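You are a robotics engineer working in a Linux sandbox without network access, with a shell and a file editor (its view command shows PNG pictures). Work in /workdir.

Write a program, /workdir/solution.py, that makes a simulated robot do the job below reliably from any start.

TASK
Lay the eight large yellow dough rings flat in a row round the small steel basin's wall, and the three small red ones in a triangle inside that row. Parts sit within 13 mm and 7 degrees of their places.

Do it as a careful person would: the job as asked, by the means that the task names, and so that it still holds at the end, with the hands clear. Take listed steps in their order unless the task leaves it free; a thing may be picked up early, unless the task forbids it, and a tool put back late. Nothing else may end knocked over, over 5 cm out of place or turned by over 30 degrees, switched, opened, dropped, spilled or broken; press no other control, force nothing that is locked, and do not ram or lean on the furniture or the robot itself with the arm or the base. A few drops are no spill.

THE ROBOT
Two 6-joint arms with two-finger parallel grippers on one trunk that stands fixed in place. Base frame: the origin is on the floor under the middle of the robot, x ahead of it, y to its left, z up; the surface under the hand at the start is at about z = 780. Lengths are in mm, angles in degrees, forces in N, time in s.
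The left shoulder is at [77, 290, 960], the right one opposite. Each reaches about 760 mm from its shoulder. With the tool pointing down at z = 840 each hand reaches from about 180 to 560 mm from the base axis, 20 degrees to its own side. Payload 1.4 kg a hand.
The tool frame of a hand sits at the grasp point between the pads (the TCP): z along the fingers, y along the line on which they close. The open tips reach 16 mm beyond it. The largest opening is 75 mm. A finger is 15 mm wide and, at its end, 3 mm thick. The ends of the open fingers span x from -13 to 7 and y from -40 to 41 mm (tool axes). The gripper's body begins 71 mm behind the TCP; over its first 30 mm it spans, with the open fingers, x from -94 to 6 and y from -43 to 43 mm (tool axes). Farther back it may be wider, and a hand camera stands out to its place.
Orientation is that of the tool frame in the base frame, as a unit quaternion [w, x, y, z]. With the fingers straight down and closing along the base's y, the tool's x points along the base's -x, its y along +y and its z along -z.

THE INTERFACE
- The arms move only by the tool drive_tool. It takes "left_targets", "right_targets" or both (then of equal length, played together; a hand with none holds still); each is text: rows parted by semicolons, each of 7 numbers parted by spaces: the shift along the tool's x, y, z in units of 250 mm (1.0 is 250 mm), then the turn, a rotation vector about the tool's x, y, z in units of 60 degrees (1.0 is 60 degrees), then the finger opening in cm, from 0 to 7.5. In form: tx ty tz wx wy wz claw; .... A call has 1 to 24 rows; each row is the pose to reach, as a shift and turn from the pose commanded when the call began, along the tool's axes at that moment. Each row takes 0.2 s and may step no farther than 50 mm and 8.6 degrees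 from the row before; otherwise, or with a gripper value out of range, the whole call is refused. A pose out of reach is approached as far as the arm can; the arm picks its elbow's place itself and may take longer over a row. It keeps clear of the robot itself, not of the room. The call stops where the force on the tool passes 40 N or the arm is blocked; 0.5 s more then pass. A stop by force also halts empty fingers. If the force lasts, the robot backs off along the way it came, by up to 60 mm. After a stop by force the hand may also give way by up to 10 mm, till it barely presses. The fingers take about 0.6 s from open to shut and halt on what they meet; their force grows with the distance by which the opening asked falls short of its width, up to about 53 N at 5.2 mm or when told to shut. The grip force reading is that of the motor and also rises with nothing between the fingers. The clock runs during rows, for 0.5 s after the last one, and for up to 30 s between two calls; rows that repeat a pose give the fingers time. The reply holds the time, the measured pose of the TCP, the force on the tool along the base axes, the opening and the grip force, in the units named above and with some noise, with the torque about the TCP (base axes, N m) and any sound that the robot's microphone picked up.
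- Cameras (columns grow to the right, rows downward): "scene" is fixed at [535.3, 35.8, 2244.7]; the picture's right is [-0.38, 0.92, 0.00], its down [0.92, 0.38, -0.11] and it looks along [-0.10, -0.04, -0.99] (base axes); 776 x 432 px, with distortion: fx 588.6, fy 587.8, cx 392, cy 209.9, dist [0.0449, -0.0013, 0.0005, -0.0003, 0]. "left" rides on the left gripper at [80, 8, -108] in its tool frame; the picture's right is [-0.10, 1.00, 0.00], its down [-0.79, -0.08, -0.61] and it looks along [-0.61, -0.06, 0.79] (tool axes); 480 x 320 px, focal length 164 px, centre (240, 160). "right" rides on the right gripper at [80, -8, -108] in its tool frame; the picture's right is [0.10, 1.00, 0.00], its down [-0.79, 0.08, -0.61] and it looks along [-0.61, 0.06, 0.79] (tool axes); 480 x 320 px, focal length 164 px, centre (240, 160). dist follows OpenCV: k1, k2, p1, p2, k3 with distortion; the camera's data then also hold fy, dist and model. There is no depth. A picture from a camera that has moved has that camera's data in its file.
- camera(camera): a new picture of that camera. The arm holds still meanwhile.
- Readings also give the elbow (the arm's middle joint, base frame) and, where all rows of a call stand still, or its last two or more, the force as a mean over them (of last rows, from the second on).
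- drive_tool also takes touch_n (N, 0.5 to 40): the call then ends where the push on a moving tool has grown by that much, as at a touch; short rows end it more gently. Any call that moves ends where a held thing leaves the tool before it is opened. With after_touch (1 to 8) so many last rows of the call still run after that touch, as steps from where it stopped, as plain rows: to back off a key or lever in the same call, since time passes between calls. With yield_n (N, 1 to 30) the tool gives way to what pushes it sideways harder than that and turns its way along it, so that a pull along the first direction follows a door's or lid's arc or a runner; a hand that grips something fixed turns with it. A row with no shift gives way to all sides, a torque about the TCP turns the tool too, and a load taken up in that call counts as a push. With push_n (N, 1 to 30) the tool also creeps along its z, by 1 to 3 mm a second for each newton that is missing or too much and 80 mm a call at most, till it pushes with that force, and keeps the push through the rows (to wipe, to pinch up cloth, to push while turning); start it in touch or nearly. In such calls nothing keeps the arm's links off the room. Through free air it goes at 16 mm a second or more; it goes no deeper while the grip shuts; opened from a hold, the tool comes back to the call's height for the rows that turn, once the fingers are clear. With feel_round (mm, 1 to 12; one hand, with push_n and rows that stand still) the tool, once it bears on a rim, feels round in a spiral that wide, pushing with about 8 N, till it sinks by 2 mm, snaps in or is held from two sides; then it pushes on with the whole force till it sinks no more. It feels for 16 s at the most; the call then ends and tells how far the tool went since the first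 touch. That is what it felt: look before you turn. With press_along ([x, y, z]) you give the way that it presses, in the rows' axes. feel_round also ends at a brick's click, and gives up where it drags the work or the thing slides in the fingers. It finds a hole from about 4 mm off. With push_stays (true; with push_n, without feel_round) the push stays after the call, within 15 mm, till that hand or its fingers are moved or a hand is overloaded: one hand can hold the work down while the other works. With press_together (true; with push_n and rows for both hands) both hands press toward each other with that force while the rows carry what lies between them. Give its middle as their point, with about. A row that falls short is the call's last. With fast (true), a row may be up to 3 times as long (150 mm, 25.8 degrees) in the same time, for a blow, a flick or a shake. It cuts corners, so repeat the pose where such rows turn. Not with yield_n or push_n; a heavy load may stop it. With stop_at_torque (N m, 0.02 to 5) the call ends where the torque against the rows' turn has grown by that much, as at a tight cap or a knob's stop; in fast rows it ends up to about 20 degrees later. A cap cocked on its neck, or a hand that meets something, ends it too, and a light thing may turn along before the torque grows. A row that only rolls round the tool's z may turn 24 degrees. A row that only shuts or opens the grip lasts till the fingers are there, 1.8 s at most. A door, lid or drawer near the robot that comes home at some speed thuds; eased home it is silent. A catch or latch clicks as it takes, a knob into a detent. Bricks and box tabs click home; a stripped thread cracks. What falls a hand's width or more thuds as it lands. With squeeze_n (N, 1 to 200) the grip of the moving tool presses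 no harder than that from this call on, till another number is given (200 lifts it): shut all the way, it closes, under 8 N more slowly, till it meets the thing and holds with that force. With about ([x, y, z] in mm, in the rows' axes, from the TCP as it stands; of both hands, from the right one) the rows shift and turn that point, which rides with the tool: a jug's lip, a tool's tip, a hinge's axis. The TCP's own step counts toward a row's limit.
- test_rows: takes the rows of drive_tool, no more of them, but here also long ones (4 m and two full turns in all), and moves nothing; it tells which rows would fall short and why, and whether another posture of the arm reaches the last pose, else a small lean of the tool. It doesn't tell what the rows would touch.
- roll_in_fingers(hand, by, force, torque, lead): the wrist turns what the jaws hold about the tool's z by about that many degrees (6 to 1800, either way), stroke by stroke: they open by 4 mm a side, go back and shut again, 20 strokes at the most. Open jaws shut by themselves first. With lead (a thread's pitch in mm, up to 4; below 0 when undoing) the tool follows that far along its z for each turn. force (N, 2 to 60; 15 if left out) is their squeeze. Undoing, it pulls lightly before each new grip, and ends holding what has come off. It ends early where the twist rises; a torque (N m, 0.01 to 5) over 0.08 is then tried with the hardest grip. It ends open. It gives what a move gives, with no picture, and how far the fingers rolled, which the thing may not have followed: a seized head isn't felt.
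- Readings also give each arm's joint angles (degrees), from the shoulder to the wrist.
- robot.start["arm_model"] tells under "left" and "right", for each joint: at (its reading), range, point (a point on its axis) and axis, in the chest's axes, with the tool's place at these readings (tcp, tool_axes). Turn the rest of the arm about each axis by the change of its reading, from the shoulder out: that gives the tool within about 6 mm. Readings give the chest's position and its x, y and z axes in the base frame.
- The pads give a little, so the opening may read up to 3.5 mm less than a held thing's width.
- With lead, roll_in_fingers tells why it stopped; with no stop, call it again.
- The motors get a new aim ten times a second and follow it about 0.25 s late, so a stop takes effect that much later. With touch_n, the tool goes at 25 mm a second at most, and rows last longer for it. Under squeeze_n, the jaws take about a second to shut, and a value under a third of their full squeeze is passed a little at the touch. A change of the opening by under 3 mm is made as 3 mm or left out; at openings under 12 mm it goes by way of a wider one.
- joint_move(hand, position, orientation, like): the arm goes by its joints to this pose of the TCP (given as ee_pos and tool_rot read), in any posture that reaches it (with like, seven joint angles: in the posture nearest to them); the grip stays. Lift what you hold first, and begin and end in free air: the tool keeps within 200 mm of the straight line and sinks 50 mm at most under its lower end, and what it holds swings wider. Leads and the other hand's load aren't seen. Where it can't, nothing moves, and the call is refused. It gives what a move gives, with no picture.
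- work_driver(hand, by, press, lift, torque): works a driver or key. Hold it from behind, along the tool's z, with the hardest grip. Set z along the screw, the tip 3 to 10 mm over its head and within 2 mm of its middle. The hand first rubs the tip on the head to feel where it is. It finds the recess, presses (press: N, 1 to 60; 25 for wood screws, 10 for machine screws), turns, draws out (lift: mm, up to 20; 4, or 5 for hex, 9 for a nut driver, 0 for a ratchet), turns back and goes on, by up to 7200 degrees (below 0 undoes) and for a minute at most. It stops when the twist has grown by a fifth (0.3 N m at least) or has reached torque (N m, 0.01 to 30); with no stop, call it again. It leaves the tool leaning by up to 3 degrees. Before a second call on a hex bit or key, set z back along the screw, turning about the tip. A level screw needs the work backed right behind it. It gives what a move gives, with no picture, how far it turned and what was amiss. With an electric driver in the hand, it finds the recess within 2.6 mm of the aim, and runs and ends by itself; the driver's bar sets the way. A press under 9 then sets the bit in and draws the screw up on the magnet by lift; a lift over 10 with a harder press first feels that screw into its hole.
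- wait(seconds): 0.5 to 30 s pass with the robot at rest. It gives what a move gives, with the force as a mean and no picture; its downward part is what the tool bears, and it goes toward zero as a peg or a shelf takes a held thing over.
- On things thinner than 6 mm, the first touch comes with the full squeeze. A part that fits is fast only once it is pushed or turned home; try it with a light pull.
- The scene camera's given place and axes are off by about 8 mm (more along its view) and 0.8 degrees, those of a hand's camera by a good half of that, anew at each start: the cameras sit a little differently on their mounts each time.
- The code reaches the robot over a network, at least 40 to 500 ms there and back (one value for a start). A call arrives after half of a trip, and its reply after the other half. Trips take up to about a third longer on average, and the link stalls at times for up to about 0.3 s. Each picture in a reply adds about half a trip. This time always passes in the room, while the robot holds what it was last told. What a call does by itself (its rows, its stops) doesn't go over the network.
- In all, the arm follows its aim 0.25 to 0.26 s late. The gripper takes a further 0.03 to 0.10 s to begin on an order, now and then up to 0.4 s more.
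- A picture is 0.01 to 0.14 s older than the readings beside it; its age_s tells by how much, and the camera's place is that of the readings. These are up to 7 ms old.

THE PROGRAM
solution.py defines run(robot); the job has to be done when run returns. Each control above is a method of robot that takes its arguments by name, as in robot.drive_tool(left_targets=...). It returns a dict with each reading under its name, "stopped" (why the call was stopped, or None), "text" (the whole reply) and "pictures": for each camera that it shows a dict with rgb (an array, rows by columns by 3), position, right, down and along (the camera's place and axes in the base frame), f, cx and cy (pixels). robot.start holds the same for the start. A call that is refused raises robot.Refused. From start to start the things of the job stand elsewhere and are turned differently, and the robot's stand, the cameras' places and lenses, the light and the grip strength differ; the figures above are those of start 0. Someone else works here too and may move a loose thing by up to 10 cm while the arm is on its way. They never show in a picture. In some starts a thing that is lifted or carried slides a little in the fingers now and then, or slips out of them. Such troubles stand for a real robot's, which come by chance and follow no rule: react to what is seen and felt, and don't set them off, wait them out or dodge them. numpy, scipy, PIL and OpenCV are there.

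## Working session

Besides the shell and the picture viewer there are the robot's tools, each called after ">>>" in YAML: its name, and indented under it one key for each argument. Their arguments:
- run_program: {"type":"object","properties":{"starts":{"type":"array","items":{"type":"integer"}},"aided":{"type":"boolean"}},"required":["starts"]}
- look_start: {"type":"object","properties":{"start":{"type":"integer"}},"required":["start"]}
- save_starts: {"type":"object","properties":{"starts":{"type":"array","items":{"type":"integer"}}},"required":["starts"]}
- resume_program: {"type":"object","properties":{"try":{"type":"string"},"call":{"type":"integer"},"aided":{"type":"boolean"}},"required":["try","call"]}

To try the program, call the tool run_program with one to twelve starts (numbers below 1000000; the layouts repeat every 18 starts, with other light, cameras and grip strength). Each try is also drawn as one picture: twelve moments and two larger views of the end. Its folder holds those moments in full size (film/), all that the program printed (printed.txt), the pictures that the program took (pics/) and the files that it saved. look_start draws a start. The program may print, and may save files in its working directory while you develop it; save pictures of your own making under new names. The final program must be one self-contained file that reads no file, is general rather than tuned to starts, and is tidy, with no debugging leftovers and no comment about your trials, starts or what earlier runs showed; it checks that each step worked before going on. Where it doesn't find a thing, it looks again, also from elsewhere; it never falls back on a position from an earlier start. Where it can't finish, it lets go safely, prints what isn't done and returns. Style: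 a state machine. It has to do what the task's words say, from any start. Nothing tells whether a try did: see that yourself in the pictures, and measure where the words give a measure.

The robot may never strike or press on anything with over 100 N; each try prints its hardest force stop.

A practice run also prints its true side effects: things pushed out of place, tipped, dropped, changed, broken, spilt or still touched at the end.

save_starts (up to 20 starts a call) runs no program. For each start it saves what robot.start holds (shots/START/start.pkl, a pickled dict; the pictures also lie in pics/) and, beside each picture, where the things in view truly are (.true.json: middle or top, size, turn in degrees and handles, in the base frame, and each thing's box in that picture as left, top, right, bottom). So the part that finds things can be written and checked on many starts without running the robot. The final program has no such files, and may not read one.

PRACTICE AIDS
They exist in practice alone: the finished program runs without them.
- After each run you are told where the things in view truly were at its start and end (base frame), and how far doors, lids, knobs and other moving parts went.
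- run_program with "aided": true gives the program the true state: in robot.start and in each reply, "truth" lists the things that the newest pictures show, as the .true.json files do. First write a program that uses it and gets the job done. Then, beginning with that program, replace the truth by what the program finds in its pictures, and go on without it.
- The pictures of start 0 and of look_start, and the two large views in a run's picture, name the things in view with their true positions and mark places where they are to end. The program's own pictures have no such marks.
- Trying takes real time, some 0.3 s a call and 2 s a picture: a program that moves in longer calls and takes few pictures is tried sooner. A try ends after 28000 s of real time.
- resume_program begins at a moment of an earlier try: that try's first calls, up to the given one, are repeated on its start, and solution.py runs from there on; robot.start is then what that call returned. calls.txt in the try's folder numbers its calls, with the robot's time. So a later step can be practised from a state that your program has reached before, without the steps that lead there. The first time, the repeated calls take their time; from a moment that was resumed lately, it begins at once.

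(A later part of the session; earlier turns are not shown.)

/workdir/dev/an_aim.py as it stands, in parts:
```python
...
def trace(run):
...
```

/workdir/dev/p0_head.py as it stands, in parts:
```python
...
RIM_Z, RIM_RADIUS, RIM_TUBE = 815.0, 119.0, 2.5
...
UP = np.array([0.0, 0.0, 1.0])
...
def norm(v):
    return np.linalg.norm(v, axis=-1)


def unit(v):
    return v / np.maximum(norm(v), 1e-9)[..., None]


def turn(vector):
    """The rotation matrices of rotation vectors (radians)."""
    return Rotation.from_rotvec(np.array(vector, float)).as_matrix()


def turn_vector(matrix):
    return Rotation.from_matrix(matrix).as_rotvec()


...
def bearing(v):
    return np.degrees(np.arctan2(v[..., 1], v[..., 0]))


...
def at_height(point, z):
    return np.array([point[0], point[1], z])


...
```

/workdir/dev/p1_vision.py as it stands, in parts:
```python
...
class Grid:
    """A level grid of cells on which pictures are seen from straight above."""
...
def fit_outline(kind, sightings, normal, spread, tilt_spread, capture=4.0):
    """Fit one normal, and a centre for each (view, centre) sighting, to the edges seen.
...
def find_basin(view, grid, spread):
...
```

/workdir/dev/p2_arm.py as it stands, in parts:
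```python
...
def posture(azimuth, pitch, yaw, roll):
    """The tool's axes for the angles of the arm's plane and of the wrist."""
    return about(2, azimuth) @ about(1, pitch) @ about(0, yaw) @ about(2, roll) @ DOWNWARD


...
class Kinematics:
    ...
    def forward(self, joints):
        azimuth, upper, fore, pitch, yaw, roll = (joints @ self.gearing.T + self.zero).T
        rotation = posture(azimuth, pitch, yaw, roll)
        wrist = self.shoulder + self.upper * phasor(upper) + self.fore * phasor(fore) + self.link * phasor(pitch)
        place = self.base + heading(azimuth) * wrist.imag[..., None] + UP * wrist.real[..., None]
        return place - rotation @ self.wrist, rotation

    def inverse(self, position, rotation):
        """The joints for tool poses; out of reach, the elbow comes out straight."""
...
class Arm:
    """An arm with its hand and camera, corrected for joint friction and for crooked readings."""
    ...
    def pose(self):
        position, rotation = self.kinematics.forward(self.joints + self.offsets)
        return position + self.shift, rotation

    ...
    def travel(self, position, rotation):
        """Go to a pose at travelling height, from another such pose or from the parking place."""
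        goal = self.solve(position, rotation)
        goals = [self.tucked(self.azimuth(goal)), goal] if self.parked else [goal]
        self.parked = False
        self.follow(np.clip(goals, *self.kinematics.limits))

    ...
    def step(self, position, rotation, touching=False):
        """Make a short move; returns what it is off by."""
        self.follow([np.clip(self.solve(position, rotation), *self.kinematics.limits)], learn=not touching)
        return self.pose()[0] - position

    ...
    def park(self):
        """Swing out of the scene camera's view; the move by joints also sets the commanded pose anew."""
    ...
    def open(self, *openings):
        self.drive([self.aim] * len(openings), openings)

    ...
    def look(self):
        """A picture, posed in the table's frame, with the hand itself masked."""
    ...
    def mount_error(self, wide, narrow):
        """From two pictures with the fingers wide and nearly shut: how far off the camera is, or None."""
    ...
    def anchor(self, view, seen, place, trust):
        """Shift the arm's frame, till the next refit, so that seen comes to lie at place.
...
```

```bash
cd /workdir/dev; cat > an_drift2.py <<'E'
from an_aim import *
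np.set_printoptions(precision=1)
st,log,K,out=trace(sys.argv[1]);FR=np.array([.38,1.45,.85,1.1,.85,.75])
for rg in sys.argv[2:]:
    a,b=map(int,rg.split('-'));way={'left':np.zeros(6),'right':np.zeros(6)}
    for o in out:
        s=o['s'];d=np.diff(np.vstack([o['a0'],o['A']]),axis=0)
        for x in d: way[s]=np.where(abs(x)>0.02,np.sign(x),way[s])
        if a<=o['i']<=b:
            p,R=K[s].forward(o['A'][-1]-way[s]*FR);q,Q=K[s].forward(o['m'])
            print(o['i'],s[0],len(o['A']),'dt %.1f'%(o['r']['clock']-[l[2]['clock'] for l in log[:o['i']] if 'clock' in l[2]][-1]),'at',q.round(),'m-exp',q-p,'tool',(q-p)@R,'rot',np.degrees(turn_vector(Q@R.T)),o['r']['stopped'] or '')
    print()
E
python an_drift2.py 011_start5 203-229 90-105; python an_drift2.py 011_start7 125-145 325-340 420-440 478-490
```

```text
203 l 24 dt 6.2 at [406.  15. 879.] m-exp [-2.5  1.6 -4.1] tool [4.5 0.4 2.3] rot [0.1 1.1 1.2] 
204 l 17 dt 4.3 at [391.  18. 888.] m-exp [-0.9  1.5 -2.4] tool [ 2.2 -2.   0.7] rot [ 0.6  0.3 -0. ] 
206 l 24 dt 6.2 at [367.  -7. 888.] m-exp [-1.4  0.4 -2.6] tool [2.3 1.5 1.2] rot [ 0.6  0.  -0.5] 
207 l 3 dt 1.5 at [367.  -8. 888.] m-exp [-1.6  0.3 -2.3] tool [2.3 1.3 0.9] rot [ 0.2  0.3 -0. ] 
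209 l 20 dt 5.4 at [ 259.  132. 1002.] m-exp [-1.3  1.5 -2.6] tool [2.  0.3 2.6] rot [ 0.4  0.6 -0.1] 
212 r 1 dt 3.4 at [ 126. -558. 1007.] m-exp [-0.8 -2.4 -2.4] tool [-2.  -1.4  2.5] rot [ 1.5  0.2 -0.4] 
213 r 24 dt 5.6 at [ 284. -178. 1003.] m-exp [-10.6   1.6  -4.3] tool [8.7 6.3 4.3] rot [0.3 1.7 0.4] 
214 r 24 dt 5.7 at [422. -18. 866.] m-exp [-12.3  -0.3  -7.3] tool [-7.7  8.2  8.8] rot [-0.6  0.9 -0.4] 
215 r 6 dt 2.0 at [436.  -8. 857.] m-exp [-11.7   0.2  -5.8] tool [-8.6  6.3  7.4] rot [-0.4  0.9  0.8] 
217 r 24 dt 6.3 at [384. -43. 852.] m-exp [-11.3  -2.1 -10.3] tool [ 9.5  5.8 10.7] rot [-0.8  1.1  2.6] 
218 r 24 dt 5.6 at [418.   2. 848.] m-exp [-10.7  -1.4 -11.7] tool [  3.6 -10.8  11.2] rot [-0.8  1.1  1. ] 
219 r 1 dt 1.1 at [418.   2. 848.] m-exp [-10.8  -1.3 -11.6] tool [  3.8 -10.8  11.1] rot [-0.8  1.1  1. ] 
221 r 8 dt 3.0 at [432.   4. 811.] m-exp [-9.1  1.7 -2.7] tool [ 5.6 -7.5  2.3] rot [-0.1  0.5  0.6] 
223 r 6 dt 2.6 at [434.  -1. 809.] m-exp [-9.1  2.4 -2.5] tool [ 6.2 -7.2  2.1] rot [-0.2  0.3  0.6] 
224 r 6 dt 2.1 at [433.  -3. 807.] m-exp [-10.4   2.   -2.9] tool [ 6.4 -8.6  2.5] rot [-0.2  0.3  0.9] 
225 r 5 dt 1.8 at [433.  -5. 806.] m-exp [-11.2   0.7  -4.2] tool [  5.5 -10.    3.8] rot [-0.4  0.4  1. ] 
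226 r 5 dt 1.8 at [438.  -2. 802.] m-exp [-10.4   2.1   1.6] tool [ 6.4 -8.4 -2.1] rot [0.1 0.4 0.8] 
227 r 6 dt 2.1 at [438.  -2. 802.] m-exp [-10.4   1.8   7.3] tool [ 6.1 -8.2 -7.8] rot [0.  0.2 0.7] 
228 r 1 dt 1.2 at [440.  -1. 802.] m-exp [-8.8  2.9  7.5] tool [ 6.4 -6.2 -7.9] rot [0.3 0.  0.8] 
229 r 7 dt 1.9 at [436.  -7. 856.] m-exp [-10.4  -1.2 -12.5] tool [  3.5 -10.8  11.8] rot [-0.7  0.7  0.8] stopped in row 5 (right hand): the held thing left the tool; the commanded pose is now the measured one

90 l 1 dt 2.9 at [ 127.  555. 1008.] m-exp [-1.3  0.3 -1.8] tool [0.1 1.4 1.8] rot [-0.8  1.9  0.9] 
91 l 24 dt 5.7 at [334. 284. 982.] m-exp [-0.7  1.6 -6.1] tool [0.9 1.5 6.1] rot [0.2 1.3 1.2] 
92 l 12 dt 3.2 at [415. 314. 849.] m-exp [-1.9  3.2 -6.3] tool [3.4 0.4 6.4] rot [0.6 1.  0.4] 
94 l 6 dt 2.6 at [415. 312. 817.] m-exp [-1.9  2.9 -5.4] tool [3.2 0.2 5.6] rot [0.6 0.8 0.2] 
96 l 5 dt 2.5 at [415. 311. 819.] m-exp [-1.7  4.3 -4.5] tool [4.4 0.9 4.6] rot [0.8 1.  0.5] 
97 l 5 dt 1.8 at [416. 310. 818.] m-exp [-1.6  4.8 -6.6] tool [4.7 1.4 6.7] rot [0.6 1.  0.5] 
98 l 6 dt 2.1 at [416. 309. 818.] m-exp [-1.5  4.1 -8.5] tool [4.1 1.3 8.5] rot [0.4 1.1 0.2] 
99 l 6 dt 2.0 at [416. 310. 813.] m-exp [-1.   4.  -5.2] tool [3.8 1.3 5.3] rot [0.3 0.7 0.6] 
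100 l 6 dt 2.1 at [415. 309. 808.] m-exp [ 0.5  4.7 -0. ] tool [ 4.   2.5 -0.1] rot [0.7 0.5 0.7] 
101 l 1 dt 1.2 at [415. 310. 808.] m-exp [ 1.   4.8 -0.3] tool [3.8 3.  0.2] rot [0.8 0.2 0.7] 
102 l 2 dt 1.6 at [414. 308. 808.] m-exp [-0.2  3.7 -0.3] tool [3.4 1.5 0.3] rot [0.7 0.5 0.7] 
103 l 6 dt 2.0 at [414. 308. 857.] m-exp [-1.5  3.4 -5.4] tool [3.5 0.7 5.5] rot [0.6 0.8 0.7] stopped in row 6 (left hand): the held thing left the tool; the commanded pose is now the measured one
104 l 5 dt 1.8 at [413. 310. 857.] m-exp [ 1.  -2.1  8.5] tool [-1.7 -1.1 -8.5] rot [-0.  -1.1  0.5] 

125 r 1 dt 0.9 at [ 502. -157.  803.] m-exp [2.1 2.3 3.7] tool [ 2.7  2.4 -3.2] rot [ 0.5 -0.1  0.1] 
126 r 8 dt 2.2 at [ 505. -163.  859.] m-exp [-2.8  1.8 -4.5] tool [ 1.2 -2.9  4.6] rot [0.1 0.9 0.2] 
128 r 24 dt 5.5 at [ 318. -261. 1007.] m-exp [-0.8 -0.5 -0.9] tool [ 0.9 -0.3  0.9] rot [ 0.2  0.6 -0.1] 
129 r 1 dt 0.8 at [ 318. -261. 1007.] m-exp [-1.  -0.6 -0.8] tool [ 1.1 -0.4  0.8] rot [0.2 0.6 0. ] 
132 l 1 dt 2.6 at [ 126.  556. 1005.] m-exp [-2.4  1.3 -5.1] tool [-0.5  2.6  5.2] rot [-2.5  0.6 -1.1] 
133 l 24 dt 5.4 at [ 280.  168. 1006.] m-exp [-9.7 -1.9 -1.4] tool [ 7.5 -6.4  1.4] rot [-0.8  0.9  0.8] 
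134 l 21 dt 4.8 at [418.  73. 849.] m-exp [-12.   -2.5  -3.8] tool [ -5.2 -10.7   4.8] rot [-0.4  1.5 -0.7] 
136 l 5 dt 1.7 at [410.  62. 824.] m-exp [-13.5  -4.   -0.9] tool [ -6.8 -12.2   1.8] rot [-0.5  1.2 -0.5] 
138 l 5 dt 1.7 at [410.  65. 824.] m-exp [-13.7  -0.5  -1.7] tool [ -3.5 -13.    3. ] rot [-0.3  1.3 -0.3] 
139 l 6 dt 1.8 at [410.  67. 823.] m-exp [-16.   -2.3  -1.5] tool [ -5.6 -14.9   2.9] rot [-0.3  1.8 -0.7] 
140 l 5 dt 1.5 at [413.  68. 823.] m-exp [-14.7  -3.4  -0.5] tool [ -6.3 -13.6   1.7] rot [-0.3  1.9 -0.6] 
141 l 6 dt 1.8 at [414.  67. 819.] m-exp [-11.5  -7.4   7.1] tool [ -8.9 -10.7  -6.7] rot [-0.8  1.  -0.4] 
142 l 1 dt 0.8 at [414.  67. 819.] m-exp [-11.5  -7.4   7.1] tool [ -8.9 -10.7  -6.7] rot [-0.7  1.1 -0.4] 
143 l 9 dt 2.3 at [414.  73. 861.] m-exp [-12.9  -1.1  -7.9] tool [ -4.4 -11.4   8.9] rot [ 0.1  1.7 -0.2] 
144 l 20 dt 4.6 at [ 262.  141. 1008.] m-exp [-6.3  0.9 -1.2] tool [ 5.5 -3.2  1.2] rot [-0.3  1.1 -0.8] 

325 l 19 dt 4.5 at [ 240.  110. 1010.] m-exp [-0.5  0.7 -1.1] tool [0.9 0.1 1.1] rot [ 0.5 -0.1 -0.1] 
328 r 1 dt 2.3 at [ 126. -557. 1004.] m-exp [-6.2  6.4  1. ] tool [ 7.7 -4.4 -1.1] rot [0.8 1.8 1.5] 
329 r 24 dt 5.4 at [ 297. -206. 1002.] m-exp [-8.9 -1.3 -4.9] tool [8.8 1.9 4.8] rot [ 0.4  1.3 -1. ] 
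330 r 16 dt 3.7 at [452. -49. 855.] m-exp [-10.1  -1.2  -4. ] tool [ 9.5 -3.6  3.9] rot [0.1 0.9 0.4] 
332 r 6 dt 1.9 at [450. -54. 805.] m-exp [-10.8   1.8  -0.7] tool [10.9 -0.3  1.2] rot [0.6 1.3 0.3] 
334 r 5 dt 1.7 at [450. -55. 805.] m-exp [-14.6   3.3   0.1] tool [14.9  0.6  0.6] rot [0.8 1.7 0.7] 
335 r 5 dt 1.6 at [450. -55. 805.] m-exp [-15.2   5.2   1.4] tool [15.9  2.5 -0.4] rot [1.  1.8 0.9] 
336 r 5 dt 1.6 at [450. -56. 805.] m-exp [-15.8   6.9   2.5] tool [16.9  4.1 -1.2] rot [1.2 1.9 1.1] 
337 r 6 dt 1.7 at [452. -55. 803.] m-exp [-17.6   5.8  12.4] tool [ 18.7   4.2 -11.3] rot [1.1 2.3 1. ] 
338 r 1 dt 0.8 at [452. -55. 803.] m-exp [-17.6   5.8  12.4] tool [ 18.7   4.2 -11.3] rot [1.1 2.3 1. ] 
339 r 8 dt 2.2 at [451. -64. 849.] m-exp [-12.7   1.7 -10.8] tool [12.4 -2.4 10.9] rot [0.1 2.  0.7] 
340 r 15 dt 3.5 at [ 291. -194. 1007.] m-exp [-6.  -0.8 -2.2] tool [5.7 1.9 2.2] rot [0.8 1.2 0.4] 

420 r 1 dt 2.2 at [ 126. -559. 1005.] m-exp [-0.8 -3.9 -4.6] tool [-3.4 -1.8  4.7] rot [ 2.2  0.5 -0.4] 
421 r 24 dt 5.4 at [ 283. -173. 1007.] m-exp [-4.7  0.2 -4.5] tool [4.  2.4 4.4] rot [ 0.1  0.5 -1.5] 
422 r 20 dt 4.7 at [448. -30. 861.] m-exp [-2.6 -0.4  1.4] tool [-0.2  2.7 -1.2] rot [-0.3  0.1  0.1] 
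424 r 19 dt 4.5 at [ 271. -148. 1012.] m-exp [-1.4  0.4  0.1] tool [ 0.9  1.2 -0.1] rot [0.1 0.2 0.3] 
427 l 1 dt 2.5 at [ 126.  555. 1005.] m-exp [ 0.4 -2.6  7.2] tool [ 2.6 -0.9 -7.1] rot [ 0.2  0.  -1.6] 
428 l 24 dt 5.4 at [312. 259. 994.] m-exp [-9.1 -0.9 -9. ] tool [ 8.7 -2.4  9.1] rot [-0.5  2.6 -0.2] 
429 l 14 dt 3.4 at [453. 285. 862.] m-exp [-8.3 -4.2 -6.3] tool [-1.  -9.4  6.1] rot [-0.8  1.2 -0.5] 
431 l 6 dt 1.8 at [448. 285. 820.] m-exp [-9.7 -4.5 -6.3] tool [ -0.8 -10.7   6.3] rot [-0.7  1.4 -0.3] 
433 l 6 dt 1.9 at [450. 285. 823.] m-exp [-11.5  -3.5  -7.4] tool [  0.7 -12.    7.3] rot [-0.9  1.7 -0.1] 
434 l 6 dt 1.8 at [456. 285. 824.] m-exp [-9.3 -3.5 -7.1] tool [ -0.1 -10.1   6.9] rot [-0.9  1.2 -0.2] 
435 l 6 dt 1.8 at [454. 286. 825.] m-exp [-11.6  -3.1  -7.8] tool [  1.1 -12.1   7.6] rot [-0.7  1.8 -0.1] 
436 l 6 dt 1.7 at [449. 286. 812.] m-exp [-8.  -4.  -5.4] tool [-1.  -9.   5.3] rot [-0.8  1.1 -0.1] 
437 l 1 dt 0.8 at [449. 286. 812.] m-exp [-8.1 -4.  -5.5] tool [-0.9 -9.1  5.4] rot [-0.8  1.1 -0.1] 
438 l 8 dt 2.1 at [445. 288. 864.] m-exp [-10.3  -2.4  -9. ] tool [  1.1 -10.5   9. ] rot [-0.7  2.  -0.1] 
439 l 18 dt 4.2 at [ 316.  259. 1010.] m-exp [-7.1 -1.8 -4.2] tool [ 6.8 -2.8  4. ] rot [-0.5  1.4 -0.4] 

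480 r 1 dt 2.0 at [ 126. -557. 1006.] m-exp [-8.2  5.5  2.3] tool [ 7.5 -6.4 -2.5] rot [ 0.3  1.9 -0.4] 
481 r 24 dt 5.4 at [ 294. -211. 1004.] m-exp [-11.8   0.1  -7.5] tool [11.2  4.   7.4] rot [-0.6  1.8 -0.7] 
482 r 15 dt 3.5 at [ 389. -144.  850.] m-exp [-12.8   0.7  -8.7] tool [ 8.8 10.1  7.7] rot [-0.   1.3  0.7] 
484 r 7 dt 2.2 at [ 378. -149.  827.] m-exp [-21.7  -4.5  25.7] tool [ 17.1  11.6 -26.9] rot [-0.8  2.3  0.6] 
486 r 7 dt 2.0 at [ 378. -145.  828.] m-exp [-24.4 -11.   24.9] tool [ 23.    9.4 -26.8] rot [-2.8  3.6  0.4] 
487 r 8 dt 2.2 at [ 379. -148.  827.] m-exp [-24.4 -11.1  26.8] tool [ 23.    9.3 -28.7] rot [-3.   3.9  0.8] 
488 r 7 dt 2.0 at [ 378. -147.  826.] m-exp [-22.   -9.2  30.5] tool [ 20.    9.  -31.9] rot [-2.8  3.2  0.7] 
489 r 6 dt 1.9 at [ 378. -148.  825.] m-exp [-21.6  -8.9  41.6] tool [ 18.9   8.8 -42.9] rot [-2.4  3.   0.7] 
490 r 1 dt 0.7 at [ 378. -148.  825.] m-exp [-21.6  -8.9  41.6] tool [ 18.9   8.8 -42.9] rot [-2.4  3.   0.6] 
```

```bash
cd /workdir/dev; cat > an_reset.py <<'E'
from an_aim import *
np.set_printoptions(precision=1)
FR=np.array([.38,1.5,.9,1.1,.75,.8])
def episodes(run):
    st,log,K,out=trace(run);by={o['i']:o for o in out}
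    def meas(r,s): return np.array(r[s+'_ee_pos']),Rotation.from_quat(np.roll(r[s+'_tool_rot'],-1)).as_matrix()
    for s in K:
        ep=dict(kind='start',i=-1,C=meas(st,s),M=meas(st,s),obs=[]);way=np.zeros(6);eps=[ep]
        for i,(n,k,r) in enumerate(log):
            if n=='joint_move' and k['hand']==s:
                ep=dict(kind='jm',i=i,C=(np.array(k['position']),Rotation.from_quat(np.roll(k['orientation'],-1)).as_matrix()),M=meas(r,s),obs=[]);eps.append(ep);way=np.zeros(6)
            o=by.get(i)
            if o and o['s']==s:
                if r['stopped']:
                    ep=dict(kind='stop',i=i,C=meas(r,s),M=meas(r,s),obs=[],last=K[s].forward(o['A'][-1]),txt=r['stopped'][:18]+'/%d'%len(o['A']));eps.append(ep);way=np.zeros(6);continue
                for x in np.diff(np.vstack([o['a0'],o['A']]),axis=0): way=np.where(abs(x)>0.02,np.sign(x),way)
                if meas(r,s)[0][2]>835 and len(o['A'])>2: ep['obs'].append((K[s].forward(o['A'][-1]),o['m'],way*FR,abs(o['m']-o['m0'])>0.5))
        yield s,K[s],eps
if __name__=='__main__':
  for run in sys.argv[1:]:
    for s,k,eps in episodes(run):
        for ep in eps:
            if len(ep['obs'])<3: continue
            P=np.array([o[0][0] for o in ep['obs']]);R=np.array([o[0][1] for o in ep['obs']]);m=np.array([o[1] for o in ep['obs']]);f=np.array([o[2] for o in ep['obs']]);w=np.array([o[3] for o in ep['obs']])
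            p0,R0=ep['C']
            def res(x):
                Q=turn(np.radians(x[3:]));return ((k.inverse(p0+x[:3]+(P-p0)@Q.T,Q@R)-f-m)*w).ravel()
            fit=least_squares(res,np.zeros(6),loss='soft_l1',f_scale=0.3);x=fit.x
            dm=np.r_[ep['M'][0]-p0,np.degrees(turn_vector(ep['M'][1]@R0.T))]
            extra='' if ep['kind']!='stop' else 'lastrow %s %s'%(np.r_[ep['last'][0]-p0,np.degrees(turn_vector(ep['last'][1]@R0.T))],ep['txt'])
            print(run,s[0],ep['kind'],ep['i'],len(P),'fit',x,'meas',dm,'rms %.2f %.2f'%(np.std(res(0*x)),np.std(fit.fun)),extra)
E
python an_reset.py 011_start5 011_start7 | cut -c1-230
```

```text
011_start5 l jm 1 7 fit [-0.9 -0.3  0.7  0.2  0.4 -0. ] meas [-1.3 -0.6  2.4  0.9  0.7  0.5] rms 0.33 0.30 
011_start5 l stop 103 6 fit [-0.8 -0.5  0.   0.2  0.   0. ] meas [0. 0. 0. 0. 0. 0.] rms 0.35 0.33 lastrow [ 3.2 -8.7 17.2 -1.4 -1.9 -0.3] stopped in row 6 (/6
011_start5 l jm 119 8 fit [ 0.7 -0.1  0.7  0.1  0.3 -0.1] meas [-2.  -1.1  1.9  1.2  0.7  0.5] rms 0.35 0.33 
011_start5 l jm 148 8 fit [ 0.8  0.   0.8  0.1  0.2 -0.1] meas [-2.6 -0.9  2.7  1.1  0.7  0.6] rms 0.40 0.37 
011_start5 l stop 190 8 fit [-2.6  1.4 -2.3  0.2  0.4  0.1] meas [0. 0. 0. 0. 0. 0.] rms 0.30 0.25 lastrow [ 2.8 -0.2 70.9 -0.2 -2.1  0. ] stopped in row 1 (/6
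011_start5 l jm 210 7 fit [-1.1  0.4 -0.8  0.3  0.6  0.4] meas [-2.6 -1.5 -2.5  0.1  1.1  0.5] rms 0.40 0.24 
011_start5 l jm 270 7 fit [ 0.4  0.2  0.1 -0.   0.2 -0. ] meas [-3.7 -3.6 -0.2  0.6  1.1  0.6] rms 0.28 0.27 
011_start5 l jm 289 6 fit [ 1.1  0.7  1.4  0.2  0.2 -0.2] meas [-2.9 -3.8 -0.1  0.5  1.2  0.5] rms 0.27 0.23 
011_start5 l jm 304 11 fit [ 0.9  0.3  1.4  0.2  0.5 -0.1] meas [-3.8 -2.9 -0.2  0.3  1.1  0.7] rms 0.34 0.31 
011_start5 l jm 341 6 fit [-0.9  0.9  0.5 -0.   0.3  0.1] meas [-2.9 -2.4 -5.7 -1.   1.4  0.4] rms 0.32 0.28 
011_start5 l jm 360 4 fit [-1.5 -0.8  3.5  0.7  1.   0.2] meas [-3.2 -4.3 -0.1  0.1  1.2  0.4] rms 0.63 0.51 
011_start5 l stop 441 4 fit [-3.   1.2 -6.2  0.4  0.7 -0.7] meas [0. 0. 0. 0. 0. 0.] rms 0.50 0.29 lastrow [ 1.3 -1.3 83.  -1.5 -1.7 -0. ] stopped in row 1 (/7
011_start5 r jm 3 8 fit [-1.6  0.9  0.8  0.   0.1 -0.1] meas [ 1.2 -1.9  0.3  0.1  0.1  0.8] rms 0.42 0.37 
011_start5 r jm 53 3 fit [-10.1   4.1  -7.8   0.8   0.6  -0.8] meas [-0.7 -2.5  0.4 -0.2  0.5  0.5] rms 0.54 0.34 
011_start5 r stop 67 7 fit [-1.9 -1.  -2.2 -0.1  0.3  0. ] meas [0. 0. 0. 0. 0. 0.] rms 0.38 0.34 lastrow [ 2.6  1.6 22.2  2.  -0.5 -1. ] stopped in row 6 (/6
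011_start5 r jm 88 5 fit [-1.7 -2.3 -0.2 -0.4  0.8  0.7] meas [-1.5 -4.   0.7 -0.6  0.6  0.8] rms 1.69 0.48 
011_start5 r stop 229 6 fit [-0.4 -0.8 -1.  -0.   0.2 -0.1] meas [0. 0. 0. 0. 0. 0.] rms 0.36 0.33 lastrow [15.5 -2.4 27.4  0.7 -2.2 -2. ] stopped in row 5 (/7
011_start5 r jm 251 13 fit [-2.2  0.8  1.4 -0.3  0.5 -0.2] meas [-2.3 -3.8 -0.4 -0.2  0.9  1. ] rms 0.44 0.40 
011_start5 r jm 387 3 fit [ 1.7  0.6 -1.   0.1  0.1  0.1] meas [-3.1  0.3  4.1 -1.   0.6  1. ] rms 0.50 0.38 
011_start5 r stop 401 6 fit [-2.1 -1.1 -3.8 -0.3  0.6  0. ] meas [0. 0. 0. 0. 0. 0.] rms 0.34 0.19 lastrow [-1.5  1.1 84.   0.1 -2.1  1.1] stopped in row 1 (/8
011_start7 l jm 1 7 fit [-1.1  0.3  1.1  0.2 -0.1  0. ] meas [-2.9  4.2 -3.1 -0.5  1.2 -0.9] rms 0.53 0.49 
011_start7 l jm 28 4 fit [-3.9  0.6 -2.5 -0.5  1.2 -0.5] meas [-2.4  5.  -3.1 -0.4  1.1 -1. ] rms 1.34 0.41 
011_start7 l jm 145 5 fit [ 0.1 -0.1 -0.5 -0.3  0.3 -0.1] meas [-0.3  4.3 -2.5 -0.2  0.7 -0.8] rms 0.35 0.31 
011_start7 l stop 174 3 fit [-3.6  0.6 -3.3 -0.1  0.5  0.1] meas [0. 0. 0. 0. 0. 0.] rms 0.26 0.03 lastrow [ -7.6  -1.  -15.1  -1.6   1.3   0.1] stopped in row 1 (/1
011_start7 l stop 195 7 fit [-0.6 -0.1 -0.3  0.   0.1  0.1] meas [0. 0. 0. 0. 0. 0.] rms 0.30 0.29 lastrow [ 4.4 -0.2 64.2  0.1 -1.8 -0. ] stopped in row 1 (/6
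011_start7 l jm 212 5 fit [-1.2 -0.9 -0.5 -0.2  0.6  0.1] meas [-2.3  5.3 -3.5 -0.6  1.3 -0.7] rms 0.27 0.22 
011_start7 l jm 229 5 fit [ 0.2 -1.1 -1.8 -0.3  0.2  0.2] meas [-0.5  3.8 -3.  -0.6  0.8 -0.8] rms 0.40 0.36 
011_start7 l stop 256 7 fit [ 1.9  0.1 -0.9  0.2 -0.2 -0.2] meas [0. 0. 0. 0. 0. 0.] rms 0.62 0.54 lastrow [ -5.8  -4.4 -14.7  -0.6   1.6  -1.1] stopped in row 1 (/1
011_start7 l jm 275 5 fit [ 0.5  0.9 -0.  -0.   0.4 -0.4] meas [-2.7  4.  -3.1 -0.6  1.3 -0.9] rms 0.22 0.16 
011_start7 l stop 306 8 fit [-2.   1.8  1.3  0.5  0.2  0.2] meas [0. 0. 0. 0. 0. 0.] rms 0.31 0.29 lastrow [ 3.4  2.  66.1  1.  -1.6  0.1] stopped in row 1 (/7
011_start7 l jm 326 4 fit [-4.3 -0.2 -3.2 -0.6  1.1 -0.2] meas [-2.8  3.6 -3.6 -0.7  1.5 -0.8] rms 0.91 0.25 
011_start7 l stop 455 9 fit [-2.2  1.2 -1.9  0.2  0.5  0. ] meas [0. 0. 0. 0. 0. 0.] rms 0.32 0.28 lastrow [ 4.5  1.6 70.4  0.5 -1.9 -0.1] stopped in row 1 (/7
011_start7 r jm 3 7 fit [-1.5  0.2  0.8 -0.1 -0.1 -0.1] meas [-1.4 -4.5 -3.2  0.5  1.2  1.1] rms 0.53 0.49 
011_start7 r jm 53 3 fit [-14.7   3.8  -3.4   0.3   0.2  -1.4] meas [ 0.  -3.8 -3.   0.4  0.5  1. ] rms 0.89 0.79 
011_start7 r stop 70 7 fit [-1.1 -1.6 -4.9 -0.5  0.3 -0. ] meas [0. 0. 0. 0. 0. 0.] rms 0.26 0.19 lastrow [  3.4  -7.8 -20.8  -1.9  -0.3  -0.4] stopped in row 2 (/2
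011_start7 r jm 87 8 fit [-3.7  2.   0.2 -0.   0.3 -0.6] meas [-1.2 -5.2 -2.9  0.2  0.8  0.8] rms 0.59 0.54 
011_start7 r jm 102 3 fit [-6.3  0.7 -2.7  0.3  0.3 -0.6] meas [-1.3 -5.3 -3.5  0.4  1.   0.8] rms 0.64 0.59 
011_start7 r stop 115 4 fit [-1.3 -0.5 -2.3 -0.2  0.2  0.2] meas [0. 0. 0. 0. 0. 0.] rms 0.31 0.23 lastrow [ 8.1  1.2 25.6  1.9 -2.  -0.2] stopped in row 7 (/8
011_start7 r jm 130 4 fit [-4.3 -2.  -3.   0.5  1.   0.3] meas [-1.3 -4.8 -3.2  0.5  1.   0.8] rms 1.63 0.43 
011_start7 r jm 341 7 fit [ 1.6  0.1 -6.   0.3 -0.7  0. ] meas [-3.2 -4.  -0.9  0.   1.1  0.9] rms 1.77 1.76 
011_start7 r stop 363 7 fit [ 1.4 -0.6 -2.9 -0.2  0.1 -0.2] meas [0. 0. 0. 0. 0. 0.] rms 0.40 0.29 lastrow [-10.3 -11.9 -30.9  -2.9   2.7  -0.6] stopped in row 1 (/1
011_start7 r jm 383 3 fit [-3.   1.4 -3.7  0.3 -0.2 -0.4] meas [-1.5 -6.  -3.5  0.3  0.8  0.8] rms 0.62 0.48 
011_start7 r stop 397 7 fit [-1.5 -0.1 -6.7 -0.4  0.5 -0.1] meas [0. 0. 0. 0. 0. 0.] rms 0.37 0.24 lastrow [ -6.6  -3.4 -29.   -2.7   1.   -0.1] stopped in row 1 (/1
011_start7 r jm 418 3 fit [-1.5  1.1 -2.7  0.3 -0.2 -0.1] meas [-2.3 -4.7 -2.2  0.3  0.9  0.7] rms 0.66 0.53 
011_start7 r jm 425 4 fit [-5.1 -2.  -0.3 -0.3  1.4  0.6] meas [-2.3 -5.2 -0.3 -0.4  1.2  0.9] rms 1.15 0.39 
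011_start7 r jm 493 9 fit [ 0.7 -0.2  0.4 -0.2  0.3  0.1] meas [-1.  -4.1  2.4 -0.8  0.5  0.9] rms 0.46 0.46 
011_start7 r jm 512 5 fit [-0.2  0.8 -2.   0.1  0.2 -0.1] meas [-0.6 -3.5 -1.9  0.5  0.3  0.7] rms 0.56 0.53 
```

```bash
cd /workdir/dev; cat > exp6.py <<'E'

import pickle, os
def run(robot):
    np.set_printoptions(precision=1, suppress=True, linewidth=200)
    print("can read workdir:", os.path.exists("/workdir/dev/exp6.py"), os.getcwd())
    arm = Arm(robot, "left"); other = Arm(robot, "right"); other.park()
    T = robot.start["truth"]; T = T.get("things", T) if isinstance(T, dict) else T
    basin = at_height(np.array([x["centre"] for x in T if "small steel basin" in x["name"]][0]), RIM_Z)
    R = posture(bearing(basin - arm.kinematics.base), 0, 0, 0)
    arm.travel(at_height(basin, 900), R)
    errs = []
    arm.open(75, 75); v = arm.look(); arm.open(12, 12); errs.append(arm.mount_error(v, arm.look()))
    pics = []
    def rim():
        v = arm.look(); p, Q = arm.pose(); pics.append(v.rgb.astype(np.uint8))
        c = find_basin(v, Grid(basin - 160, basin + 160), (30, 30, 30))
        if c is None: return v, None, None
        cs, n, q, s = fit_outline("steel", [(v, c)], UP, (10, 10, 10), 5.0, 5.0)
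        return v, cs[0], n
    for _ in range(2):
        v, c, n = rim(); arm.anchor(v, c, basin, 1.0); arm.step(at_height(basin, 850), R)
    print("mount", errs)
    for depth in (5, 12, 20, 28):
        for name, d, ext in (("-x", -R[:, 0], 10), ("+x", R[:, 0], 3), ("+y", R[:, 1], 8), ("-y", -R[:, 1], 8)):
            if name == "-y" and depth in (12, 20): continue
            z = RIM_Z - depth + 16
            arm.step(at_height(basin + 55 * d, z), R)
            wall = 116.5 if name == "-x" else 116.5 - 0.435 * max(depth - 4, 0)
            far = wall - ext + 7 - (0.5 * depth if name == "-x" else 0)
            arm.step(at_height(basin + far * d, z), R, touching=True)
            v, c, n = rim(); p, Q = arm.pose()
            if c is None: print(depth, name, "none"); continue
            rel = (c - p) @ Q
            k = 0 if "x" in name else 1
            tip = p + 16 * Q[:, 2]
            e = unit(at_height(d, 0))
            print(depth, name, "rim in tool", rel, "tip depth %.1f" % ((c - tip) @ n), "tip radius %.1f" % norm(np.cross(tip - c, n)), "lean %.1f" % np.degrees((-Q[:, 2] - n) @ e), "pushed %.1f" % ((c - basin) @ e), "w", arm.width)
            basin = at_height(c, RIM_Z)
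    arm.step(at_height(basin, 850), R)
    pickle.dump(pics, open("pics.pkl", "wb"))
E
cat p0_head.py p1_vision.py p2_arm.py exp6.py > ../solution.py
```

```text
(no output)
```

>>> run_program:
  starts: [5]
  aided: true

```text
start 5: the program ran to its end; ended at 92 s after 54 calls; force stops 0; side effects: none; picture: runs/017_start5/film.png
truly, at the start (base frame, mm): small steel basin middle [455.0, -65.0, 799.0], turned -87.0 degrees; large yellow dough ring middle [394.0, 383.0, 797.0], turned -168.0 degrees; large yellow dough ring middle [394.0, 299.0, 797.0], turned -133.0 degrees; large yellow dough ring middle [402.0, 215.0, 797.0], turned -160.0 degrees; large yellow dough ring middle [391.0, 114.0, 797.0], turned 30.0 degrees; large yellow dough ring middle [477.0, 389.0, 797.0], turned 94.0 degrees; large yellow dough ring middle [485.0, 302.0, 797.0], turned -162.0 degrees; large yellow dough ring middle [489.0, 215.0, 797.0], turned -10.0 degrees; large yellow dough ring middle [517.0, 127.0, 797.0], turned 8.0 degrees; small red dough ring middle [421.0, -356.0, 797.0], turned 94.0 degrees; small red dough ring middle [410.0, -463.0, 797.0], turned -58.0 degrees; small red dough ring middle [352.0, -506.0, 797.0], turned -42.0 degrees; narrow pastry board middle [426.0, -409.0, 786.0], turned -114.0 degrees; wide pastry board middle [441.0, 257.0, 786.0], turned -87.0 degrees
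truly, at the end (base frame, mm): small steel basin middle [442.0, -75.0, 799.0], turned -85.0 degrees; large yellow dough ring middle [394.0, 386.0, 797.0], turned -168.0 degrees; large yellow dough ring middle [395.0, 302.0, 797.0], turned -133.0 degrees; large yellow dough ring middle [402.0, 218.0, 797.0], turned -160.0 degrees; large yellow dough ring middle [392.0, 117.0, 797.0], turned 30.0 degrees; large yellow dough ring middle [477.0, 392.0, 797.0], turned 95.0 degrees; large yellow dough ring middle [485.0, 305.0, 797.0], turned -162.0 degrees; large yellow dough ring middle [489.0, 218.0, 797.0], turned -10.0 degrees; large yellow dough ring middle [518.0, 131.0, 797.0], turned 8.0 degrees; small red dough ring middle [421.0, -356.0, 797.0], turned 94.0 degrees; small red dough ring middle [410.0, -463.0, 797.0], turned -58.0 degrees; small red dough ring middle [352.0, -506.0, 797.0], turned -42.0 degrees; wide pastry board middle [441.0, 260.0, 786.0], turned -87.0 degrees; dough scrap middle [776.0, 34.0, 794.0]; narrow pastry board middle [426.0, -409.0, 786.0], turned -114.0 degrees; steel mixing bowl middle [835.0, 48.0, 821.0], turned -90.0 degrees
can read workdir: True /workdir/runs/017_start5
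mount [array([0.4, 1.4, 0.1])]
5 -x rim in tool [-80.6   0.1 -22.4] tip depth 29.7 tip radius 84.2 lean 6.0 pushed -0.6 w 12.0
5 +x rim in tool [-98.9  -1.2   7.5] tip depth 9.0 tip radius 98.9 lean 0.3 pushed 21.4 w 12.0
5 +y rim in tool [-56.9 -54.6 -17.9] tip depth 29.5 tip radius 80.6 lean 2.2 pushed 32.0 w 11.6
5 -y rim in tool [-56.7   0.2 -18.2] tip depth 29.8 tip radius 59.2 lean 3.5 pushed 96.8 w 11.4
12 -x rim in tool [-56.3  -2.2 -19.4] tip depth 30.4 tip radius 59.1 lean 4.9 pushed 0.6 w 12.0
12 +x rim in tool [-101.5   -2.7    2.9] tip depth 18.8 tip radius 100.6 lean 3.2 pushed 12.2 w 12.0
12 +y rim in tool [-70.6 -49.7 -21.8] tip depth 30.2 tip radius 89.3 lean 1.1 pushed 52.8 w 11.6
20 -x rim in tool [-71.6 -41.5 -26.5] tip depth 28.8 tip radius 88.5 lean 6.5 pushed 2.4 w 11.2
20 +x rim in tool [-101.6   -4.7   -1.8] tip depth 21.9 tip radius 101.0 lean 2.3 pushed 7.3 w 12.0
20 +y rim in tool [-85.2 -33.9 -21.9] tip depth 29.9 tip radius 94.6 lean 5.3 pushed 46.9 w 11.2
28 -x rim in tool [-85.  -24.4 -26.6] tip depth 28.7 tip radius 93.8 lean 6.9 pushed 1.1 w 11.2
28 +x rim in tool [-87.7  -2.  -14. ] tip depth 30.9 tip radius 87.4 lean 0.7 pushed 25.4 w 12.0
28 +y rim in tool [-79.6 -16.9 -22.3] tip depth 28.5 tip radius 85.3 lean 8.2 pushed 45.9 w 11.1
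28 -y rim in tool [-79.7   6.6 -21.1] tip depth 28.4 tip radius 83.4 lean 9.4 pushed 68.7 w 11.1
```

```bash
cd /workdir/dev; ls; wc -l p*.py; cat build.sh; cat p0_head.py
```

```text
a.py
an_aim.py
an_block.py
an_drift.py
an_drift2.py
an_model.py
an_pinch.py
an_pnp.py
an_reset.py
an_stroke.py
arm0.py
arm1.py
build.sh
calib0.py
calib1.py
ex_pnp.py
ex_rec.py
exp1.py
exp2.py
exp3.py
exp4.py
exp5.py
exp6.py
kin.py
lagstat.py
mont.py
old
p0_head.py
p1_vision.py
p2_arm.py
p3_plan.py
p4_job.py
p5_dbg.py
replay.py
t_board.py
t_finger.py
t_kin.py
t_plan.py
t_rim.py
t_scene.py
t_table.py
t_tmp.py
v_edge.py
v_hand.py
v_mask.py
v_rim.py
vis0.py
  157 p0_head.py
  278 p1_vision.py
  347 p2_arm.py
  311 p3_plan.py
  396 p4_job.py
   90 p5_dbg.py
 1579 total
#!/bin/bash
cd /workdir/dev
if [ "$1" = final ]; then cat p0_head.py p1_vision.py p2_arm.py p3_plan.py p4_job.py | grep -v '#DBG' > ../solution.py
else cat p0_head.py p1_vision.py p2_arm.py p3_plan.py p4_job.py p5_dbg.py > ../solution.py; fi
python -m py_compile ../solution.py && wc -l ../solution.py
"""Lay eight yellow dough rings round the basin's wall and three red ones inside them.

The job is a state machine that looks afresh before every transfer:

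    CALIBRATE -> SURVEY -> DECIDE -> PICK -> PLACE -> SURVEY -> ... -> INSPECT -> FINISH

The scene camera tells what lies where; the hand cameras guide each grasp and each
setting down.  A ring is pinched lightly by its wall.  Where the hand that reaches a ring
does not reach its place, it lays the ring down within reach of the other hand.

Lengths are in mm and angles in degrees, in the base frame unless said otherwise.
"""
from collections import Counter
from contextlib import suppress
from dataclasses import dataclass, field, replace
from enum import Enum

import cv2
import numpy as np
from scipy import ndimage
from scipy.optimize import least_squares
from scipy.spatial.transform import Rotation

# The things of the job.
TABLE_Z = 780.0
BOARD_Z = 792.0
FLOOR_Z = 784.0                               # the basin's floor
FLOOR_RADIUS = 103.0
RIM_Z, RIM_RADIUS, RIM_TUBE = 815.0, 119.0, 2.5
TUBE = 5.0                                    # radius of the strand of dough
RADIUS = {"yellow": 21.7, "red": 13.7}        # of the circle that the strand follows
COUNT = {"yellow": 8, "red": 3}
PATTERN = {"yellow": 75.0, "red": 25.5}       # from the basin's middle to the rings' middles
WALL_WIDTH = {"yellow": 11.6, "red": 12.8}    # the widest opening at which the pads press on a ring
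TOLERANCE = 8.0                               # a ring farther than this from its place is laid anew

# The hand, in its tool frame.
FINGER = np.array([                           # sections: z, least x, greatest x, thickness
    [16, -2.5, 3.5, 3], [11, -5, 4.5, 3.3], [5, -7.5, 5.5, 3.8], [-2, -10, 6.5, 4.5],
    [-11, -14, 7, 5.5], [-22, -20, 7, 7.5], [-37, -32, 7, 15], [-52, -45, 7, 24]])
FINGERTIP = np.array([3.5, 1.7, 16.0])        # the corner that the camera sees; y from the pad
PINCH_X = -1.0                                # where the pads meet a ring
BODY = ((-94, 7), (-43, 43), (-110, -71))
WRIST = ((-90, 0), (-45, 45), (-200, -150))
CAMERA = ((62, 98), (-23, 23), (-125, -92))

UP = np.array([0.0, 0.0, 1.0])
DOWNWARD = np.diag([-1.0, 1.0, -1.0])         # the tool's axes with the fingers straight down


# ---------------------------------------------------------------------------- geometry

def norm(v):
    return np.linalg.norm(v, axis=-1)


def unit(v):
    return v / np.maximum(norm(v), 1e-9)[..., None]


def turn(vector):
    """The rotation matrices of rotation vectors (radians)."""
    return Rotation.from_rotvec(np.array(vector, float)).as_matrix()


def turn_vector(matrix):
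    return Rotation.from_matrix(matrix).as_rotvec()


def about(axis, degrees):
    """Rotations by the given angles about axis 0, 1 or 2."""
    return turn(np.multiply.outer(np.radians(degrees), np.eye(3)[axis]))


def heading(degrees):
    """Level unit vectors."""
    a = np.radians(degrees)
    return np.stack([np.cos(a), np.sin(a), np.zeros_like(a)], -1)


def bearing(v):
    return np.degrees(np.arctan2(v[..., 1], v[..., 0]))


def angle_between(a, b):
    return np.degrees(np.arccos(np.clip(np.sum(a * b, -1), -1, 1)))


def apart(a, b):
    """The level distance between points."""
    return norm((a - b)[..., :2])


def at_height(point, z):
    return np.array([point[0], point[1], z])


def spokes(normal, count):
    """Unit vectors spread evenly round a normal."""
    first = unit(np.cross(normal, [0.6, 0.8, 0.0]))
    a = np.arange(count) * 2 * np.pi / count
    return np.outer(np.cos(a), first) + np.outer(np.sin(a), np.cross(normal, first))


def corners(box):
    return np.stack(np.meshgrid(*box), -1).reshape(-1, 3).astype(float)


def finger(opening, side):
    """Points on the edges of one finger (side -1 or 1): four for each section."""
    return np.array([[(x, side * (opening / 2 + y), z) for x in (low, high) for y in (0, thick)]
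                     for z, low, high, thick in FINGER])


def shrink(vector, by):
    """What is left of a vector beyond a dead zone."""
    return unit(vector) * max(norm(vector) - by, 0)


def excess(value, scale):
    """A cost that grows as the square of a positive value."""
    return (np.maximum(value, 0) / scale) ** 2


@dataclass(eq=False)
class Ring:
    kind: str
    centre: np.ndarray
    normal: np.ndarray = field(default_factory=UP.copy)
    quality: float = 0.0                      # the share of its visible outline that was found
    sightings: list = field(default_factory=list)     # (view, centre in that view)
    examined: bool = False                    # a hand camera has measured how it lies
    faulty: bool = False                      # it rests on another ring or on the wall
    tries: int = 0

    @property
    def radius(self):
        return RADIUS[self.kind]

    @property
    def tilt(self):
        return float(angle_between(self.normal, UP))

    def carried(self, position, rotation):
        """From the frame of a tool at this pose to the base frame."""
        return Ring(self.kind, position + rotation @ self.centre, rotation @ self.normal)

    def in_tool(self, position, rotation):
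        return self.carried(-position @ rotation, rotation.T)

    def distance(self, points):
        """From points to the ring's surface."""
        d = points - self.centre
        along = d @ self.normal
        across = np.sqrt(np.maximum(np.sum(d * d, -1) - along ** 2, 0))
        return np.hypot(across - self.radius, along) - TUBE
```

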